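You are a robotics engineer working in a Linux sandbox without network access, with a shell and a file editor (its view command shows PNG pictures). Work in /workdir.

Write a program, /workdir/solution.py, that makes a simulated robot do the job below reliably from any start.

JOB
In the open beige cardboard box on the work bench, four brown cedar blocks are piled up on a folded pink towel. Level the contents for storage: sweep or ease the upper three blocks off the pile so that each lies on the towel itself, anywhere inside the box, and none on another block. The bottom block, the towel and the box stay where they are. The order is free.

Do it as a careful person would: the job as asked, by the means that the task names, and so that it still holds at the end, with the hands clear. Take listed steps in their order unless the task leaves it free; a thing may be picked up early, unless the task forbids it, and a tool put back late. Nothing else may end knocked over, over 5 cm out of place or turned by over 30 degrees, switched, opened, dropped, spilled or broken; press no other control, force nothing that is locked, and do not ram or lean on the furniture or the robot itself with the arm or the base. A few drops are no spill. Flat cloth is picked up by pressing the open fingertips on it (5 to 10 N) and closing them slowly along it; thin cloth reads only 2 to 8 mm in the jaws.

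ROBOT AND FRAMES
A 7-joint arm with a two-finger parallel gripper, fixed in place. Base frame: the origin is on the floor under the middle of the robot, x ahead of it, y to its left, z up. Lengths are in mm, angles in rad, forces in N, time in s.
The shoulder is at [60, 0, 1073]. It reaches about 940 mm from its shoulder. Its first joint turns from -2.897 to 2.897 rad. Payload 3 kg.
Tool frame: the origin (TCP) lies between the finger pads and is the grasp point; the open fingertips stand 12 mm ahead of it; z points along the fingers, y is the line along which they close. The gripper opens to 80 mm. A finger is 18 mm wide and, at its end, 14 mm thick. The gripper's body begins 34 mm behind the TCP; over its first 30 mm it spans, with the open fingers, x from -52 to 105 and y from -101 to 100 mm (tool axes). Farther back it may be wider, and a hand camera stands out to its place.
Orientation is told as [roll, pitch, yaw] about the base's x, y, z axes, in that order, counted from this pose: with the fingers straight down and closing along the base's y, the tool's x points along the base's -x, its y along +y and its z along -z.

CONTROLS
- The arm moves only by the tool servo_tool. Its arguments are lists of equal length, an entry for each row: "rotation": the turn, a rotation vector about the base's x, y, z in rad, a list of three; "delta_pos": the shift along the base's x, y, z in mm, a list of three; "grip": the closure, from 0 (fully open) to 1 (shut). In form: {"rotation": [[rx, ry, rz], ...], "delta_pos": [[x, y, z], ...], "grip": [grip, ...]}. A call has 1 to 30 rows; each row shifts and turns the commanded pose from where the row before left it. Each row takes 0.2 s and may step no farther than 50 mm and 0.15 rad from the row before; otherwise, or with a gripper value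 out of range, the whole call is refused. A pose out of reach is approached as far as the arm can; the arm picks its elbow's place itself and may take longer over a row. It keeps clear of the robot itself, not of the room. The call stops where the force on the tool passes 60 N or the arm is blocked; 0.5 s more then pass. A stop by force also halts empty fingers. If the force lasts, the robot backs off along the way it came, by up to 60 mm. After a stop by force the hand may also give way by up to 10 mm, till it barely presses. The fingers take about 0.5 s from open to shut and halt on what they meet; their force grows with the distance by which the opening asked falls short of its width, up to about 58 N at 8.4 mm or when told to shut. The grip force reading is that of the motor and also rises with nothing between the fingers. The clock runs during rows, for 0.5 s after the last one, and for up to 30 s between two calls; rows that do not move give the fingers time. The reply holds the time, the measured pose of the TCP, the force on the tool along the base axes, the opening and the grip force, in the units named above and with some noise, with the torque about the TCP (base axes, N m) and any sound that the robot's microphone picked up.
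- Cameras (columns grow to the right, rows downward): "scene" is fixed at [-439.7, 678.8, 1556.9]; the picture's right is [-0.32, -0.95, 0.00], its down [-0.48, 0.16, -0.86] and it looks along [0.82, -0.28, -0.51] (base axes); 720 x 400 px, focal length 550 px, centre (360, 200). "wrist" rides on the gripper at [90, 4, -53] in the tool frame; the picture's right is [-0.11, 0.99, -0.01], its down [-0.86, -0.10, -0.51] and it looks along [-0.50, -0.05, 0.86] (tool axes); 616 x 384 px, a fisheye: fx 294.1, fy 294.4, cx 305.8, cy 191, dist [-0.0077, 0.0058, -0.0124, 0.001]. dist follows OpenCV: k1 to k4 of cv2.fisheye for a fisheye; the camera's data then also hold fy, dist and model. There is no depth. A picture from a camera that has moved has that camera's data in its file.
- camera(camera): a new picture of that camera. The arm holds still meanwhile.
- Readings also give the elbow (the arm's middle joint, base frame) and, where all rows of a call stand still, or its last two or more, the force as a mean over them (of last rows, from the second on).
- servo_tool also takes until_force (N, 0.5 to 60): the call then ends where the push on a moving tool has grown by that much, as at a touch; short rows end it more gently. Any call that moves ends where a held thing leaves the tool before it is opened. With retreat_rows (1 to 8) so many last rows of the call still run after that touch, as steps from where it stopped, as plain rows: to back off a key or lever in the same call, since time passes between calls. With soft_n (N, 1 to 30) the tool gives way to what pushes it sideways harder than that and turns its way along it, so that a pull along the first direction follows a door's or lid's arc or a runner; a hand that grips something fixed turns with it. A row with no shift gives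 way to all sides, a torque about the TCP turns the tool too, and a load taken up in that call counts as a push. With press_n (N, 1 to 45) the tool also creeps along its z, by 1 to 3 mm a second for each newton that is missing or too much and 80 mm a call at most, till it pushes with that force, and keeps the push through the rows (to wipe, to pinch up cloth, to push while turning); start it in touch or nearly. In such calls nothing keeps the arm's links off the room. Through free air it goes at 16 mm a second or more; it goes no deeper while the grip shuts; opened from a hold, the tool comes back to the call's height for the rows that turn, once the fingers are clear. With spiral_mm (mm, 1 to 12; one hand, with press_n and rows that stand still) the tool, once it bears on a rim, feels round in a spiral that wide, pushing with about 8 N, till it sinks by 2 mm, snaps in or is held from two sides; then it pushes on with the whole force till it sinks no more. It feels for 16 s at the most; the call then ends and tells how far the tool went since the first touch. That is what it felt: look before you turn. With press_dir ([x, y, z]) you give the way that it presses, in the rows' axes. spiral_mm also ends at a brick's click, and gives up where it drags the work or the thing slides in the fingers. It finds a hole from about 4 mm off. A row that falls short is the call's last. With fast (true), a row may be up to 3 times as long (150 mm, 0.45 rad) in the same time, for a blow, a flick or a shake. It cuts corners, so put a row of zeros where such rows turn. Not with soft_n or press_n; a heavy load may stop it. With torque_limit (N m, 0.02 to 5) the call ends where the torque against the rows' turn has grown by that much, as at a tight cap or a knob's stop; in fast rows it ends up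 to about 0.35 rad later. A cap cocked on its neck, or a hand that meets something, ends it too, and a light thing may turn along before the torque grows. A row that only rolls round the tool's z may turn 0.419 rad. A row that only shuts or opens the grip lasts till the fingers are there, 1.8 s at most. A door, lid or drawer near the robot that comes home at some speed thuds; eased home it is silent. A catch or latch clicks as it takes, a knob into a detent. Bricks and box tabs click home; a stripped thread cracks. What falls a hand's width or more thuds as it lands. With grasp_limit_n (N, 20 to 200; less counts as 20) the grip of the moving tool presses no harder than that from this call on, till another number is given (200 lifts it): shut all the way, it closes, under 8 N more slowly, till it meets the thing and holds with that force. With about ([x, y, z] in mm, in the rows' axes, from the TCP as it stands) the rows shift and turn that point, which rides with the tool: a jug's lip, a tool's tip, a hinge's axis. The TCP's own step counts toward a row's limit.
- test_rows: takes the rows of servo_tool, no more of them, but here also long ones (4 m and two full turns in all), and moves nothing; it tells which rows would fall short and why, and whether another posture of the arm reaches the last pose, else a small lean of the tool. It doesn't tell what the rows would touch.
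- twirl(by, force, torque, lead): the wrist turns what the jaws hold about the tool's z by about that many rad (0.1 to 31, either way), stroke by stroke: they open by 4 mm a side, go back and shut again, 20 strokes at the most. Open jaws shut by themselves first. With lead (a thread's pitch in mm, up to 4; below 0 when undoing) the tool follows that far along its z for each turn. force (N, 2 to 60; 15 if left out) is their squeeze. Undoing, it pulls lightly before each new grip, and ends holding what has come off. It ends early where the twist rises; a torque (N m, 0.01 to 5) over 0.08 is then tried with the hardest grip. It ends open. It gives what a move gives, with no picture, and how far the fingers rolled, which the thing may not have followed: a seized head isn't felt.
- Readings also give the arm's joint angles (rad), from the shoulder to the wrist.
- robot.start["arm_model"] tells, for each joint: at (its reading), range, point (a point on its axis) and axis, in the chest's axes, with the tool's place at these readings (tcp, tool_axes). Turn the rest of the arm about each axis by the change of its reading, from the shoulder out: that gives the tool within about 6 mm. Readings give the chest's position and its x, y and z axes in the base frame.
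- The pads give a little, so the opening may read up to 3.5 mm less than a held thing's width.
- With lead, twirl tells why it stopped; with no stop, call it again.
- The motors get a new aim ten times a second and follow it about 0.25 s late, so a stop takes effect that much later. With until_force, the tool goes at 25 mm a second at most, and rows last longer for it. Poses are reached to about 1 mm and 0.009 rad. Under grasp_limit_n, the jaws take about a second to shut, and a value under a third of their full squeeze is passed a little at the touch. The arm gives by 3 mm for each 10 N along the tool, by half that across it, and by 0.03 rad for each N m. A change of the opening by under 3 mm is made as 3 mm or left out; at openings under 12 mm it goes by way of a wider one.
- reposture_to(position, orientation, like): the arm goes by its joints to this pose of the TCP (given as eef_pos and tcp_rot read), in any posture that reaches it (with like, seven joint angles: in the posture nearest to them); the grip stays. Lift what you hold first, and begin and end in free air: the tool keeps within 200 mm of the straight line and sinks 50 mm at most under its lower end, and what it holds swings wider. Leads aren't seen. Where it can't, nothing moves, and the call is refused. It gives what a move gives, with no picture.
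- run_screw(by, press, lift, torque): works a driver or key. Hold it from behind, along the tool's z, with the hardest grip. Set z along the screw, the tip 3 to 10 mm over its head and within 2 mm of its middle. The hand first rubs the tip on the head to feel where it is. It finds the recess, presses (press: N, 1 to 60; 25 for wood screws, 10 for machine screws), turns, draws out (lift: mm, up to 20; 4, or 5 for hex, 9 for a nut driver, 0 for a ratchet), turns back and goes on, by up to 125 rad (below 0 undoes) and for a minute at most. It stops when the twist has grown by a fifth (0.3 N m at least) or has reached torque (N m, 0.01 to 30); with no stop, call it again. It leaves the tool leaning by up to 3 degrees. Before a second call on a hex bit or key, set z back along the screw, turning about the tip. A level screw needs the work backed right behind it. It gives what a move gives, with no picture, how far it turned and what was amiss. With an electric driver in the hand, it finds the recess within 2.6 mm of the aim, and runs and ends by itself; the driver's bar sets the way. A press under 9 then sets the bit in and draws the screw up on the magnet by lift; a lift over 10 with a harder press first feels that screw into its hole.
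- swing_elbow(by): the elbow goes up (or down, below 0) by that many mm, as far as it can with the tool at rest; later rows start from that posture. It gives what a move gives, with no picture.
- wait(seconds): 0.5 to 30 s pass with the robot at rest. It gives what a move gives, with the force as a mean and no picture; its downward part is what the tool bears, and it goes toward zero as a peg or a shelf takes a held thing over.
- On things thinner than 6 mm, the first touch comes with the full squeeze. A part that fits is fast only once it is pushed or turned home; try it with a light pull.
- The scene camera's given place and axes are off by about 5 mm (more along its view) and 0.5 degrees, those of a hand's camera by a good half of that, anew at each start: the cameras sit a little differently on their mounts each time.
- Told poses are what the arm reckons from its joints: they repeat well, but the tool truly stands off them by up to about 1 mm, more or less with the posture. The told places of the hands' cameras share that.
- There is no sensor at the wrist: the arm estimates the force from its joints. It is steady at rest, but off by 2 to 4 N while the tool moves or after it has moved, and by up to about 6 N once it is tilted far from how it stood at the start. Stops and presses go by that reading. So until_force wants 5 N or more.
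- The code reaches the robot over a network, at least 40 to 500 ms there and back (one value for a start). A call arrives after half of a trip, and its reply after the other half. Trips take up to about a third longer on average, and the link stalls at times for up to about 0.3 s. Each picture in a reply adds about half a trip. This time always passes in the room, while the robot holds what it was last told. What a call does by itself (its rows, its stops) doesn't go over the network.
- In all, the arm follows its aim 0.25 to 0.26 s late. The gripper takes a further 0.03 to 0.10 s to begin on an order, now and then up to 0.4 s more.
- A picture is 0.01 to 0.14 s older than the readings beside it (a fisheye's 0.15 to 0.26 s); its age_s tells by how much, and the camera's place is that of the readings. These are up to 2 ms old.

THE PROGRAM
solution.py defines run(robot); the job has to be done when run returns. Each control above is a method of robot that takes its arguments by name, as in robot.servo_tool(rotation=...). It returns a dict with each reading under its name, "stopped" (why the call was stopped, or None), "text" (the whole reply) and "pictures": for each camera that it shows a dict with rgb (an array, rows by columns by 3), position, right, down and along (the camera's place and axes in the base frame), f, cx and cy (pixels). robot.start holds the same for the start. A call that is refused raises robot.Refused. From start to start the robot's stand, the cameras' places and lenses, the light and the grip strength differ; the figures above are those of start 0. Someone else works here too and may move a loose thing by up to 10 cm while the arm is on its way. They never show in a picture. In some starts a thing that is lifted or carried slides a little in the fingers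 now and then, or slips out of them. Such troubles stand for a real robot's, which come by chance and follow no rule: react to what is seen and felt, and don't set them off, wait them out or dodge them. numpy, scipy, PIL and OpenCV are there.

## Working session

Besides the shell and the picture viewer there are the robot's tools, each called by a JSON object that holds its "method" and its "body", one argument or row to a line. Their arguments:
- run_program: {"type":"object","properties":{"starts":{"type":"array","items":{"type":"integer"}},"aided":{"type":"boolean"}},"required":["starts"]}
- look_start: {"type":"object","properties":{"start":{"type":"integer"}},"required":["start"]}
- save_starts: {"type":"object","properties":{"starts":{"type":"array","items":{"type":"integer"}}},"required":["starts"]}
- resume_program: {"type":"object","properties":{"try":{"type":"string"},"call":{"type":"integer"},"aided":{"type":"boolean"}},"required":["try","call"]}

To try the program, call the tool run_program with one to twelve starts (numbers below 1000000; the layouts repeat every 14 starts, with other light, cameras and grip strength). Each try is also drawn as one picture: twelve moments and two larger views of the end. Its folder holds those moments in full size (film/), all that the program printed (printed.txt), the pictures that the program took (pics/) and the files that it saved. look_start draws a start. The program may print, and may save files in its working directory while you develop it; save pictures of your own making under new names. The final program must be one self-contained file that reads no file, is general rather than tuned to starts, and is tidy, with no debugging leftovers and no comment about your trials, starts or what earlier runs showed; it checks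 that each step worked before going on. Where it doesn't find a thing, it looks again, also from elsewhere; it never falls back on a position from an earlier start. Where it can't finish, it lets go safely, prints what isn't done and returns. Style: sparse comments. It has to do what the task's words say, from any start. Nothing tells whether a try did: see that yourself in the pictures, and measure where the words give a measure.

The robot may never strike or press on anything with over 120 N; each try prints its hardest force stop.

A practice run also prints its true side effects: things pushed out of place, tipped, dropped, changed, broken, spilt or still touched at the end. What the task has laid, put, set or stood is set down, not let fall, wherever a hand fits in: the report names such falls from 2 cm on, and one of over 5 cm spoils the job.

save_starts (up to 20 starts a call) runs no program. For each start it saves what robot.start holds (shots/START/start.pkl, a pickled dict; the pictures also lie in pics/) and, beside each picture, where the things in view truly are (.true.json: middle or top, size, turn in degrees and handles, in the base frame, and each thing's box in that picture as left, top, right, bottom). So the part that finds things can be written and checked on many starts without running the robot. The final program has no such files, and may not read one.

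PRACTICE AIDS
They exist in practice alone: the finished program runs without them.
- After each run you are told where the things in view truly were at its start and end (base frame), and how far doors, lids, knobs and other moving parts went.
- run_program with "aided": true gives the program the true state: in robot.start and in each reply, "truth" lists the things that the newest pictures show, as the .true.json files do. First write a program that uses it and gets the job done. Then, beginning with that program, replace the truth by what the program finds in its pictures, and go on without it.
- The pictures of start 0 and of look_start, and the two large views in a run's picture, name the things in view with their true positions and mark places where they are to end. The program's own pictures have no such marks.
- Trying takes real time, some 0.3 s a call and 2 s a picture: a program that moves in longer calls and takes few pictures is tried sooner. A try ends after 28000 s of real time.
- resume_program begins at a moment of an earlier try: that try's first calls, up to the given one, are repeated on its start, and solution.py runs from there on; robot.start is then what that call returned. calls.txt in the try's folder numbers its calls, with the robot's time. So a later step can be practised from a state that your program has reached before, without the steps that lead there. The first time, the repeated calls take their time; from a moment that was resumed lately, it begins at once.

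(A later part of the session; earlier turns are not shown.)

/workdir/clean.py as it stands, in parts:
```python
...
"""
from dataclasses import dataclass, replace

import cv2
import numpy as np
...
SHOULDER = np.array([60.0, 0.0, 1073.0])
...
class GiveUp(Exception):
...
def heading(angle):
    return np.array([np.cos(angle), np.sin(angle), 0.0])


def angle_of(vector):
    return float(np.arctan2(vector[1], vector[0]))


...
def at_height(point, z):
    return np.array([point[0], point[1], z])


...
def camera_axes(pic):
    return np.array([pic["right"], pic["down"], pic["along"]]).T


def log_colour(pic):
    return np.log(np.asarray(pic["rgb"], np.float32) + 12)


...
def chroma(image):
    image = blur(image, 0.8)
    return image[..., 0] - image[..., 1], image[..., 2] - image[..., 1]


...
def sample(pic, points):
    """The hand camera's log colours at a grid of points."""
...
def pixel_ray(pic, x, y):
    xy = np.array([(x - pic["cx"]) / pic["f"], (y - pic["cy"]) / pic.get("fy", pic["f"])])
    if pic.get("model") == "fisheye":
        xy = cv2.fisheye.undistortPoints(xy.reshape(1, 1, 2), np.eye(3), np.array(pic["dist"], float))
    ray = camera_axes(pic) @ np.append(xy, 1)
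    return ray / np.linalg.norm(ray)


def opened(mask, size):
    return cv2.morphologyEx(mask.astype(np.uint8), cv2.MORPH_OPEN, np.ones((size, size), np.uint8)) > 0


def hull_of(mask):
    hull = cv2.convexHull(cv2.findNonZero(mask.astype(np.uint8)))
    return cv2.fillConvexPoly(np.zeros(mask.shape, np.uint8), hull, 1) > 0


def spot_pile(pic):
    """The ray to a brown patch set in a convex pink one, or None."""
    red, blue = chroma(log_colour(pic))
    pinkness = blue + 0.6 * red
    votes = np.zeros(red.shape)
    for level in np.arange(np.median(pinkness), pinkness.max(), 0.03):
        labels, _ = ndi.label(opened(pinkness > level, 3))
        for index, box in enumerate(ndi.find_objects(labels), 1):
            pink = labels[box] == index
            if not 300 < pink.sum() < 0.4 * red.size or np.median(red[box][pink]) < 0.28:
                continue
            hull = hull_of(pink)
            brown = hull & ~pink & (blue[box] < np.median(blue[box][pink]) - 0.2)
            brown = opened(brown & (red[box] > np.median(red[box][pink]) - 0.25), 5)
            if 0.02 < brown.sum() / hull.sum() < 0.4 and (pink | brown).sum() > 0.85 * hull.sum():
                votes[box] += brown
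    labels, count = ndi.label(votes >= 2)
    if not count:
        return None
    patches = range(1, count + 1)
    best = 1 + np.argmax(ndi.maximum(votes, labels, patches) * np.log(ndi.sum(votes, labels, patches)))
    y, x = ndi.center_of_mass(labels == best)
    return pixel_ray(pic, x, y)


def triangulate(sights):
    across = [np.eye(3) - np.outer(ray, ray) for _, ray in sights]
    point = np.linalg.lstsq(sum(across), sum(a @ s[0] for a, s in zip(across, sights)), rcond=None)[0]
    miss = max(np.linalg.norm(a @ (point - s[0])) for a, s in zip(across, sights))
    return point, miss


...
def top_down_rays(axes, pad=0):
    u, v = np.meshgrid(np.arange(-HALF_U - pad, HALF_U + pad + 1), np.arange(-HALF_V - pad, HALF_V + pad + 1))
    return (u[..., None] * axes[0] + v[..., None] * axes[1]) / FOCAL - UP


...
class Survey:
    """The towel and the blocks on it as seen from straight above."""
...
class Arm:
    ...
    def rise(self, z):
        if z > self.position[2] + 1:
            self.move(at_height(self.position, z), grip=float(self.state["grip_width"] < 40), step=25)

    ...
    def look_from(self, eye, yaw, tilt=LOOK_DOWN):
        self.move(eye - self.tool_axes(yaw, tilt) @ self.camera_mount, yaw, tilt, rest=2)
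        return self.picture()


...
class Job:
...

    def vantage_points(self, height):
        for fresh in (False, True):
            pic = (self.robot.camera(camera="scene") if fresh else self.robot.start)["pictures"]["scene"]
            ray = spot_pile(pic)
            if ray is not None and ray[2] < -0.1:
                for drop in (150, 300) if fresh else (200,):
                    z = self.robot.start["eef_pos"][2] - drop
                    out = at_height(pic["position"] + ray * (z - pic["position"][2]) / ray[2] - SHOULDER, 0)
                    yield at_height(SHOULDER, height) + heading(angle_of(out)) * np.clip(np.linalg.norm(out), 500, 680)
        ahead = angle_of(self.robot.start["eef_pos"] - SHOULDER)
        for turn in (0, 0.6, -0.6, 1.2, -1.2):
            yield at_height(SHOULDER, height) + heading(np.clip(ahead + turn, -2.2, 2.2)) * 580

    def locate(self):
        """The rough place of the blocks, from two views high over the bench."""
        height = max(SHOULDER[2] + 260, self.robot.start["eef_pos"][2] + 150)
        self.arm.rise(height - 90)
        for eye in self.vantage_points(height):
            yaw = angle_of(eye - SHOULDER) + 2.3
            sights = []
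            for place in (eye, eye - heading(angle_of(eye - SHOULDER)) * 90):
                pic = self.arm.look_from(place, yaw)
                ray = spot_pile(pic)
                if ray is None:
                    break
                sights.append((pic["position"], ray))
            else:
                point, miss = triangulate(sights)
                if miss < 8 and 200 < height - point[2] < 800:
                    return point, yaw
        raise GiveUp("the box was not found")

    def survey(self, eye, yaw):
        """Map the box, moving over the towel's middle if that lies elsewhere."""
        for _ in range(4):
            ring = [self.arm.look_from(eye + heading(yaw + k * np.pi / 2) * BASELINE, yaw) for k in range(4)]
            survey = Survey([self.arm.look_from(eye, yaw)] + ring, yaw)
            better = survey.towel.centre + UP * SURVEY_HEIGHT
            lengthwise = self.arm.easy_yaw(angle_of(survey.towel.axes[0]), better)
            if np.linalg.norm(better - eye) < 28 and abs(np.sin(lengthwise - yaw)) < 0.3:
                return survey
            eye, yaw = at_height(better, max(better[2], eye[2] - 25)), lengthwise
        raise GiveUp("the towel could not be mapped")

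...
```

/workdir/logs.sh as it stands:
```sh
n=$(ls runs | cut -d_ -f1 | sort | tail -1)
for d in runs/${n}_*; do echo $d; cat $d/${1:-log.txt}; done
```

{"method": "run_program", "body": {
  "starts": [4,5],
  "aided": true
}}

```text
start 4: the program ran to its end; ended at 197 s after 150 calls; force stops 0; side effects: none; picture: runs/012_start4/film.png
truly, at the start (base frame, mm): cedar block middle [453.0, 435.0, 1018.0], turned -87.0 degrees; folded hand towel middle [453.0, 435.0, 916.0]; cedar block middle [453.0, 435.0, 996.0], turned -87.0 degrees; cedar block middle [453.0, 435.0, 975.0], turned -87.0 degrees; cedar block middle [453.0, 435.0, 953.0], turned -87.0 degrees; keepsake box middle [453.0, 435.0, 945.0], turned -87.0 degrees
truly, at the end (base frame, mm): cedar block middle [375.0, 415.0, 962.0], turned -69.0 degrees; folded hand towel middle [453.0, 435.0, 916.0]; cedar block middle [453.0, 435.0, 996.0], turned -87.0 degrees; cedar block middle [454.0, 435.0, 974.0], turned -88.0 degrees; cedar block middle [453.0, 435.0, 952.0], turned -88.0 degrees; keepsake box middle [453.0, 435.0, 945.0], turned -87.0 degrees; spare bobbin middle [451.0, 665.0, 892.0], turned -51.0 degrees; thread spool middle [401.0, 716.0, 915.0], turned 33.0 degrees; food tin middle [478.0, 770.0, 933.0], turned 121.0 degrees; sewing machine presser foot middle [638.0, 772.0, 968.0], slid to -0.0 (shut 0.0, open 5.0); sewing machine presser bar middle [639.0, 782.0, 1011.0], slid to 12.9 (shut 0.0, open 13.0); thread spool middle [389.0, 812.0, 915.0], turned 47.0 degrees; bobbin middle [738.0, 726.0, 957.0], turned -94.0 degrees; thread spool middle [300.0, 808.0, 915.0], turned 27.0 degrees; denim patch middle [851.0, 431.0, 887.0], its own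 corners [[767.0, 373.0, 886.0], [915.0, 359.0, 890.0], [933.0, 485.0, 886.0], [784.0, 499.0, 886.0]], 100% lying open
truly, parts that move: sewing machine start key slides from 0 (shut) to 2 (open) mm: -0 at the start, -0 to -0 on the way, -0 at the end; presser foot lever turns from 0 (shut) to 50 (open) degrees: 48 at the start, 48 to 48 on the way, 48 at the end; sewing machine needle bar slides from 0 (shut) to 26 (open) mm: 0 at the start, 0 to 0 on the way, 0 at the end; sewing machine presser bar slides from 0 (shut) to 13 (open) mm: 12.9 at the start, 12.9 to 12.9 on the way, 12.9 at the end; sewing machine presser foot slides from 0 (shut) to 5 (open) mm: -0 at the start, -0 to -0 on the way, -0 at the end

start 5: the program ran to its end; ended at 214 s after 150 calls; force stops 0; side effects: none; picture: runs/012_start5/film.png
truly, at the start (base frame, mm): cedar block middle [405.0, 462.0, 903.0], turned -77.0 degrees; folded hand towel middle [405.0, 462.0, 818.0]; cedar block middle [404.0, 462.0, 886.0], turned -77.0 degrees; cedar block middle [405.0, 462.0, 869.0], turned -78.0 degrees; cedar block middle [405.0, 462.0, 851.0], turned -78.0 degrees; keepsake box middle [405.0, 462.0, 843.0], turned -77.0 degrees; spare bobbin middle [337.0, 640.0, 796.0], turned -38.0 degrees; handkerchief middle [167.0, 644.0, 791.0], its own corners [[97.0, 570.0, 791.0], [241.0, 573.0, 791.0], [238.0, 717.0, 791.0], [94.0, 714.0, 791.0]], 100% lying open; spare bobbin middle [319.0, 712.0, 796.0], turned 46.0 degrees; sewing machine start key middle [532.0, 761.0, 961.0], slid to -0.0 (shut 0.0, open 2.0); presser foot lever middle [489.0, 790.0, 969.0], turned to 48.0 degrees (shut 0.0, open 50.0); thread spool middle [232.0, 740.0, 817.0], turned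 -18.0 degrees; sewing machine needle bar middle [537.0, 779.0, 943.0], slid to 0.0 (shut 0.0, open 23.0); thread spool middle [275.0, 770.0, 817.0], turned -58.0 degrees; thread spool middle [352.0, 803.0, 817.0], turned -36.0 degrees; sewing machine presser bar middle [538.0, 802.0, 902.0], slid to 11.5 (shut 0.0, open 12.0)
truly, at the end (base frame, mm): cedar block middle [387.0, 537.0, 849.0], turned 95.0 degrees; folded hand towel middle [405.0, 462.0, 816.0]; cedar block middle [394.0, 504.0, 848.0], turned -80.0 degrees; cedar block middle [401.0, 473.0, 847.0], turned -81.0 degrees; cedar block middle [412.0, 434.0, 844.0], turned -79.0 degrees; keepsake box middle [405.0, 462.0, 843.0], turned -77.0 degrees; spare bobbin middle [337.0, 640.0, 796.0], turned -38.0 degrees; spare bobbin middle [319.0, 712.0, 796.0], turned 46.0 degrees; sewing machine start key middle [532.0, 761.0, 961.0], slid to -0.0 (shut 0.0, open 2.0); handkerchief middle [167.0, 644.0, 791.0], its own corners [[97.0, 570.0, 791.0], [241.0, 573.0, 791.0], [238.0, 717.0, 791.0], [94.0, 714.0, 791.0]], 100% lying open; presser foot lever middle [489.0, 790.0, 969.0], turned to 48.0 degrees (shut 0.0, open 50.0); sewing machine needle bar middle [537.0, 779.0, 943.0], slid to 0.0 (shut 0.0, open 23.0); thread spool middle [232.0, 740.0, 817.0], turned -18.0 degrees; thread spool middle [275.0, 770.0, 817.0], turned -58.0 degrees; sewing machine presser foot middle [538.0, 792.0, 864.0], slid to -0.0 (shut 0.0, open 5.0); sewing machine presser bar middle [538.0, 802.0, 902.0], slid to 11.5 (shut 0.0, open 12.0)
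truly, parts that move: sewing machine start key slides from 0 (shut) to 2 (open) mm: -0 at the start, -0 to -0 on the way, -0 at the end; presser foot lever turns from 0 (shut) to 50 (open) degrees: 48 at the start, 48 to 48 on the way, 48 at the end; sewing machine needle bar slides from 0 (shut) to 23 (open) mm: 0 at the start, 0 to 0 on the way, 0 at the end; sewing machine presser bar slides from 0 (shut) to 12 (open) mm: 11.5 at the start, 11.5 to 11.5 on the way, 11.5 at the end; sewing machine presser foot slides from 0 (shut) to 5 (open) mm: -0 at the start, -0 to -0 on the way, -0 at the end
```

```bash
cd /workdir && bash logs.sh
```

```text
runs/012_start4
size 51.0 36.0 21.666666666666668
   pre tcp -57.1 0.2 tip73.7 | (0,0,76 t0 y0) (0,0,54 t0 y0) (0,0,33 t0 y0) (0,0,11 t0 y0)
xface tcp -17.4 0.5 tip73.7 | (9,-0,75 t4 y0) (4,-0,54 t4 y0) (2,-0,32 t4 y0) (1,-0,11 t4 y0)
   pre tcp 62.2 -0.3 tip74.2 | (9,-0,74 t3 y0) (1,-0,53 t3 y0) (0,0,31 t3 y-1) (-1,0,9 t3 y0)
back tcp 22.4 0.2 tip74.1 | (-79,-15,23 t92 y18) (-7,-1,54 t1 y4) (0,0,32 t1 y-1) (-1,0,10 t1 y0)
   pre tcp -57.4 0.0 tip82.2 | (-79,-16,20 t89 y18) (-1,0,54 t1 y-1) (-0,-1,32 t1 y-2) (-0,-1,10 t1 y-1)
high tcp -16.1 -0.3 tip82.9 | (-79,-16,20 t89 y18) (-1,0,54 t1 y-1) (-0,-1,32 t1 y-2) (-0,-1,10 t1 y-1)
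   pre tcp 60.0 -0.2 tip73.1 | (-79,-16,20 t90 y18) (0,0,54 t1 y0) (1,-0,32 t1 y-1) (0,0,10 t1 y-1)
tilt tcp 21.2 -0.1 tip72.4 | (-79,-16,20 t90 y18) (0,0,54 t1 y0) (1,-0,32 t1 y-1) (0,0,10 t1 y-1)
   pre tcp 1.0 -64.3 tip73.6 | (-79,-16,20 t90 y18) (0,0,54 t1 y0) (1,-0,32 t1 y-1) (0,0,10 t1 y-1)
v tcp -0.2 -22.2 tip73.7 | (-79,-16,20 t90 y18) (0,0,54 t1 y0) (1,-0,32 t1 y-1) (0,0,10 t1 y-1)
   pre tcp -0.3 64.0 tip74.2 | (-79,-16,20 t90 y18) (-1,0,54 t1 y0) (0,0,32 t1 y-1) (0,0,10 t1 y-1)
vslow tcp 0.4 22.3 tip74.7 | (-79,-16,20 t90 y18) (-1,0,54 t1 y0) (0,0,32 t1 y-1) (0,0,10 t1 y-1)
   pre tcp -57.1 30.3 tip74.3 | (-79,-16,20 t90 y18) (0,0,54 t1 y0) (0,0,32 t1 y-1) (0,0,10 t1 y-1)
off tcp -15.1 30.1 tip73.7 | (-79,-16,20 t90 y18) (0,0,54 t1 y0) (0,0,32 t1 y-1) (0,0,10 t1 y-1)
runs/012_start5
size 45.0 32.0 17.333333333333332
   pre tcp -55.2 0.9 tip59.7 | (0,0,60 t0 y0) (-1,0,43 t0 y0) (0,0,26 t0 y-1) (0,0,8 t0 y-1)
xface tcp -14.8 -0.9 tip58.8 | (12,-1,60 t1 y-1) (1,-0,43 t1 y0) (0,0,25 t1 y-1) (0,0,8 t1 y-1)
   pre tcp 58.7 0.4 tip59.2 | (9,-2,60 t1 y0) (0,0,43 t1 y0) (0,0,25 t1 y-1) (-1,0,8 t1 y-1)
back tcp 20.6 -0.0 tip59.2 | (-8,-1,60 t1 y0) (-6,0,43 t1 y0) (-2,0,25 t1 y-1) (-1,0,8 t1 y-1)
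   pre tcp -55.2 0.2 tip65.5 | (-6,-1,60 t1 y1) (-1,0,43 t1 y1) (-1,0,25 t1 y-1) (-1,0,8 t1 y-1)
high tcp -14.9 1.0 tip66.2 | (9,-0,59 t3 y0) (4,1,42 t3 y1) (0,0,25 t3 y-1) (0,0,8 t3 y-1)
   pre tcp 58.0 -0.5 tip57.3 | (7,-1,60 t2 y-1) (0,1,42 t2 y0) (0,0,25 t2 y-1) (-1,0,8 t2 y-1)
tilt tcp 18.6 0.0 tip57.3 | (-9,0,60 t1 y0) (-6,1,42 t1 y0) (-2,0,25 t1 y-1) (-2,0,8 t1 y0)
   pre tcp 0.3 -61.8 tip59.1 | (-5,0,60 t0 y1) (1,1,42 t0 y1) (1,1,25 t0 y0) (0,0,8 t0 y-1)
v tcp -0.6 -19.5 tip58.9 | (-5,21,59 t1 y0) (0,2,42 t1 y1) (0,1,25 t1 y0) (0,0,8 t1 y-1)
   pre tcp 0.6 61.7 tip58.9 | (-1,58,8 t90 y62) (2,25,32 t14 y-3) (1,23,15 t14 y-4) (-3,6,2 t14 y-3)
vslow tcp -0.2 18.5 tip59.4 | (-1,58,8 t90 y62) (2,25,32 t14 y-3) (1,23,15 t14 y-4) (-3,6,2 t14 y-3)
   pre tcp -55.6 29.7 tip59.5 | (-1,76,6 t96 y165) (-0,44,7 t47 y-3) (-0,22,6 t47 y-5) (-2,-11,-2 t11 y0)
off tcp -12.9 30.2 tip59.7 | (-1,76,6 t96 y165) (-0,44,7 t47 y-3) (-0,22,6 t47 y-5) (-2,-11,-2 t11 y0)
```

```bash
cd /workdir && cp clean.py solution.py && cat t1.py && cat > t3.py <<'EOF'
import pickle,numpy as np,clean as S
from types import SimpleNamespace as NS
st=pickle.load(open('shots/7/start.pkl','rb'))
r=NS(start=st,camera=lambda camera:st)
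j=S.Job(r); print(st['eef_pos'],st['tcp_rot'],st['pictures']['scene']['position'])
for v in j.vantage_points(1333): print(v.round())
pic=st['pictures']['scene']; ray=S.spot_pile(pic); l=ray@S.camera_axes(pic); print(pic['cx']+pic['f']*l[0]/l[2],pic['cy']+pic['f']*l[1]/l[2])
EOF
python3 t3.py; ls shots/7/pics; head -14 runs/011_start7/calls.txt
```

```text
import pickle,json,numpy as np,time
from solution import *
for s in range(20):
    d=pickle.load(open(f'shots/{s}/start.pkl','rb')); p=d['pictures']['scene']
    B=[x for x in json.load(open(f'shots/{s}/pics/000_scene.true.json'))['things'] if x['name']=='cedar block']; c=np.mean([b['centre'] for b in B],0)
    t=time.time();r=spot_pile(p); print(s,None if r is None else round(np.linalg.norm(np.cross(r,c-p['position']))),end='; ')
print(time.time()-t)
for s in (4,9,10,11,2,5,46,7):
    d=pickle.load(open(f'runs/009_start{s}/data.pkl','rb'))
    B=[x for x in d[2][2] if x['name']=='cedar block']; top=np.array(B[0]['centre'])+[0,0,B[0]['size'][2]/2]
    S=[(x[1]['position'],spot_pile(x[1])) for x in d[:2]]
    pt,miss=triangulate(S); yaw=np.radians(B[0]['yaw']+270)
    def sv(tag,off=0):
        p=[dict(x[1],position=x[1]['position']+off) for x in d if x[0]==tag]; return Survey(p[-1:]+p[:-1],yaw)
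    v=sv('s0'); f,n=v.pile_face(); off=top-f.centre
    tw=[x for x in d[2][2] if 'towel' in x['name']][0]; c=np.array(tw['corners'])
    print(s,'tri',(pt-top).round(),round(miss,1),'face',f.size.round(1),n,B[0]['size'],'H',round((f.centre[2]-v.towel.centre[2]+2)/4,1),'floor',round(v.towel.centre[2]+off[2]-tw['top_z'],1),'towel',v.towel.size.round(),np.linalg.norm(c[1]-c[0]).round(),np.linalg.norm(c[2]-c[1]).round(),(v.towel.centre+off-tw['centre'])[:2].round())
    size=f.size+[.7,.7,(f.centre[2]-v.towel.centre[2]+2)/4]
    base=Cuboid(at_height(f.centre,v.towel.centre[2]-2+size[2]/2)+off,f.axes,size); towel=v.towel.moved(off)
    for tag in ('s1','s2','s3','s4'):
        v=sv(tag,off); t=time.time(); T=[x for x in [x for x in d if x[0]==tag][-1][2] if x['name']=='cedar block']
        try: pile,loose=find_blocks(v,base)
        except GiveUp as e: print('  ',tag,e); continue
        o=f'   {tag} n{len(pile)} tw{np.linalg.norm((v.towel.centre-towel.centre)[:2]):.0f}'
        for b in pile[-1:]+loose:
            x=min(T,key=lambda x:np.linalg.norm(x['centre']-b.centre))
            o+=f" {(b.centre-x['centre']).round().astype(int)} t{np.degrees(np.arccos(abs(b.axes[2,2]))):.0f}/{x['tilt']} y{(np.degrees(angle_of(b.axes[0]))-x['yaw']+90)%180-90:.0f}"
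        P=Planner(towel,pile,loose,[]); st=P.best()
        print(o,len(P.upright),st and (st.kind,round(st.margin)),round(time.time()-t,1))
[330.1, 399.2, 1165.2] [-0.002, -0.002, 0.002] [1267.    70.2 1615.2]
[-594.  186. 1333.]
[-588.  206. 1333.]
[-601.  159. 1333.]
[ 385.  480. 1333.]
[  57.  580. 1333.]
[ 599.  213. 1333.]
[-270.  477. 1333.]
[ 626. -129. 1333.]
220.98235193372167 19.356153053295515
000_scene.json
000_scene.png
000_scene.true.json
000_wrist.json
000_wrist.png
000_wrist.true.json
1 1.4 s servo_tool
2 7.7 s servo_tool
3 8.5 s servo_tool
4 8.6 s camera
5 9.6 s servo_tool
6 9.7 s camera
7 10.0 s camera
8 11.0 s servo_tool
9 11.1 s camera
10 12.1 s servo_tool
11 12.2 s camera
12 13.2 s servo_tool
13 13.3 s camera
14 14.2 s servo_tool
```

{"method": "save_starts", "body": {
  "starts": [20,21,22,23,24,25,26,27,28,29,30,31,33,34,35,36,37,38,39,40]
}}

```text
shots/20: start.pkl, pics/000_scene.true.json, pics/000_wrist.true.json
shots/21: start.pkl, pics/000_scene.true.json, pics/000_wrist.true.json
shots/22: start.pkl, pics/000_scene.true.json, pics/000_wrist.true.json
shots/23: start.pkl, pics/000_scene.true.json, pics/000_wrist.true.json
shots/24: start.pkl, pics/000_scene.true.json, pics/000_wrist.true.json
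shots/25: start.pkl, pics/000_scene.true.json, pics/000_wrist.true.json
shots/26: start.pkl, pics/000_scene.true.json, pics/000_wrist.true.json
shots/27: start.pkl, pics/000_scene.true.json, pics/000_wrist.true.json
shots/28: start.pkl, pics/000_scene.true.json, pics/000_wrist.true.json
shots/29: start.pkl, pics/000_scene.true.json, pics/000_wrist.true.json
shots/30: start.pkl, pics/000_scene.true.json, pics/000_wrist.true.json
shots/31: start.pkl, pics/000_scene.true.json, pics/000_wrist.true.json
shots/33: start.pkl, pics/000_scene.true.json, pics/000_wrist.true.json
shots/34: start.pkl, pics/000_scene.true.json, pics/000_wrist.true.json
shots/35: start.pkl, pics/000_scene.true.json, pics/000_wrist.true.json
shots/36: start.pkl, pics/000_scene.true.json, pics/000_wrist.true.json
shots/37: start.pkl, pics/000_scene.true.json, pics/000_wrist.true.json
shots/38: start.pkl, pics/000_scene.true.json, pics/000_wrist.true.json
shots/39: start.pkl, pics/000_scene.true.json, pics/000_wrist.true.json
shots/40: start.pkl, pics/000_scene.true.json, pics/000_wrist.true.json
```

View /workdir/shots/7/pics/000_scene.png

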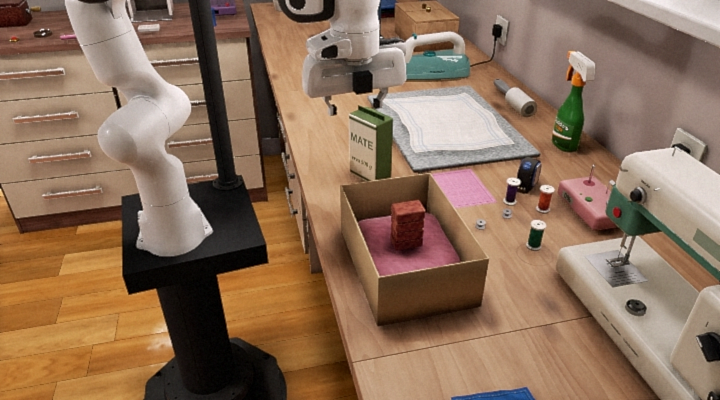

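```bash
cd /workdir && python3 - <<'EOF'
s=open('clean.py').read()
a=s.index('def spot_pile(pic):'); b=s.index('def triangulate')
s=s[:a]+'''def spot_piles(pic):
    """Rays to brown patches set in convex pink ones, the likeliest first."""
    red, blue = chroma(log_colour(pic))
    pinkness = blue + 0.6 * red
    votes = np.zeros(red.shape)
    for level in np.arange(np.median(pinkness), pinkness.max(), 0.03):
        labels, _ = ndi.label(opened(pinkness > level, 3))
        for index, box in enumerate(ndi.find_objects(labels), 1):
            region = labels[box] == index
            if not 300 < region.sum() < 0.4 * red.size or np.median(red[box][region]) < 0.28:
                continue
            hull = hull_of(region)
            brown = hull & (blue[box] < np.median(blue[box][region]) - 0.2)
            brown = opened(brown & (red[box] > np.median(red[box][region]) - 0.25), 5)
            if 0.02 < brown.sum() / hull.sum() < 0.4 and (region | brown).sum() > 0.85 * hull.sum():
                votes[box] += brown
    labels, count = ndi.label(votes >= 2)
    patches = sorted((labels == i for i in range(1, count + 1)),
                     key=lambda patch: -votes[patch].max() * np.log(votes[patch].sum()))
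    return [pixel_ray(pic, *ndi.center_of_mass(patch)[::-1]) for patch in patches]


'''+s[b:]
a=s.index('    def vantage_points'); b=s.index('    def survey(self, eye, yaw)')
s=s[:a]+'''    def vantage_points(self, height):
        """Places to look down from: over what the scene camera suggests, then all along the bench."""
        hand = np.array(self.robot.start["eef_pos"])
        ahead = angle_of(hand - SHOULDER)
        pic = self.robot.camera(camera="scene")["pictures"]["scene"]
        hints = [at_height(pic["position"] + ray * (hand[2] - 200 - pic["position"][2]) / ray[2] - SHOULDER, 0)
                 for ray in spot_piles(pic) if ray[2] < -0.1]
        places = [(angle_of(hint), np.linalg.norm(hint)) for hint in hints]
        places = [(way, out) for way, out in places if abs(way - ahead) < 1.2 and 300 < out < 900][:2]
        places += [(ahead + turn, 580) for turn in (0, 0.5, -0.5, 1, -1)]
        return [at_height(SHOULDER, height) + heading(way) * np.clip(out, 500, 680) for way, out in places]

    def locate(self):
        """The rough place of the blocks, from two views high over the bench."""
        height = max(SHOULDER[2] + 260, self.robot.start["eef_pos"][2] + 150)
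        self.arm.rise(height - 90)
        for eye in self.vantage_points(height):
            yaw = angle_of(eye - SHOULDER) + 2.3
            sights = []
            for place in (eye, eye - heading(angle_of(eye - SHOULDER)) * 90):
                pic = self.arm.look_from(place, yaw)
                rays = spot_piles(pic)
                if not rays:
                    break
                sights.append([(pic["position"], ray) for ray in rays[:2]])
            else:
                for pair in product(*sights):
                    point, miss = triangulate(pair)
                    if miss < 8 and 200 < height - point[2] < 800 and np.linalg.norm((point - eye)[:2]) < 350:
                        return point, yaw
        raise GiveUp("the box was not found")

'''+s[b:]
s=s.replace("from dataclasses import dataclass, replace\n","from dataclasses import dataclass, replace\nfrom itertools import product\n")
open('clean.py','w').write(s)
EOF
cat > t3.py <<'EOF'
import pickle,json,os,numpy as np,clean as S
from types import SimpleNamespace as NS
for s in sorted(map(int,os.listdir('shots'))):
    st=pickle.load(open(f'shots/{s}/start.pkl','rb')); p=st['pictures']['scene']
    B=[x for x in json.load(open(f'shots/{s}/pics/000_scene.true.json'))['things'] if x['name']=='cedar block']; c=np.mean([b['centre'] for b in B],0)
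    j=S.Job(NS(start=st,camera=lambda camera:st)); v=j.vantage_points(1333)
    print(s,[round(np.linalg.norm(np.cross(r,c-p['position']))) for r in S.spot_piles(p)[:3]],round(np.linalg.norm((v[0]-c)[:2])),round(S.angle_of(c-S.SHOULDER)-S.angle_of(st['eef_pos']-S.SHOULDER),1),end='; ')
EOF
python3 t3.py
```

```text
0 [16] 49 0.6; 1 [13, 87] 58 0.2; 2 [1, 51, 291] 21 0.0; 3 [6, 62] 58 0.8; 4 [8] 6 -0.0; 5 [3, 81] 7 -0.1; 6 [4, 64, 136] 12 0.1; 7 [17, 492] 48 -0.2; 8 [12, 98, 85] 19 -0.7; 9 [4, 51, 63] 37 -0.0; 10 [10, 50] 38 -0.0; 11 [10] 83 0.3; 12 [3] 101 0.6; 13 [6, 71, 77] 49 0.4; 14 [3, 122, 70] 13 0.3; 15 [17, 513] 38 -0.2; 16 [9] 92 -0.8; 17 [2, 57, 117] 3 -0.5; 18 [9, 87, 97] 98 -0.2; 19 [7, 58] 39 -0.8; 20 [8, 46, 334] 13 -0.4; 21 [14, 336, 326] 11 0.4; 22 [38, 92] 144 0.0; 23 [19, 14] 18 0.6; 24 [12, 107] 60 0.4; 25 [10, 95, 92] 10 -0.2; 26 [3, 48, 41] 37 -0.3; 27 [2, 110, 68] 63 -0.5; 28 [7, 66, 52] 13 -0.8; 29 [7, 68] 52 -0.8; 30 [1, 80, 108] 69 0.1; 31 [6] 73 -0.3; 33 [4, 60, 116] 51 -0.7; 34 [11] 25 0.7; 35 [12] 27 0.0; 36 [32] 66 -0.7; 37 [24] 58 -0.0; 38 [15, 54] 12 -0.1; 39 [4, 52] 26 -0.3; 40 [4] 28 0.3; 
```

```bash
cd /workdir && cat > t4.py <<'EOF'
import pickle,sys,numpy as np,cv2,clean as S
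rows=[]
for arg in sys.argv[1:]:
    run,i=arg.split(':')
    d=pickle.load(open(f'runs/{run}/surveys.pkl','rb'))[int(i)]
    v=S.Survey(d[0],d[1])
    im=S.sample(v.pic,v.eye+S.top_down_rays(v.axes)); red,blue=S.chroma(im)
    rgb=np.clip(np.exp(im)-12,0,255).astype(np.uint8)[...,::-1].copy()
    for m,c in ((v.inside,(0,255,0)),(v.brown,(255,255,0))):
        cv2.drawContours(rgb,cv2.findContours(m.astype(np.uint8),cv2.RETR_LIST,cv2.CHAIN_APPROX_NONE)[0],-1,c,1)
    cm=lambda x,a,b:cv2.applyColorMap(np.clip((x-a)/(b-a)*255,0,255).astype(np.uint8),cv2.COLORMAP_TURBO)
    rows.append(np.hstack([rgb,cm(red,0,1),cm(v.points[...,2]-v.towel.centre[2],-20,70)]))
cv2.imwrite('pics/m.png',np.vstack(rows))
EOF
python3 t4.py 011_start7:-2 011_start5:-1 011_start0:-2
```

```text
(no output)
```

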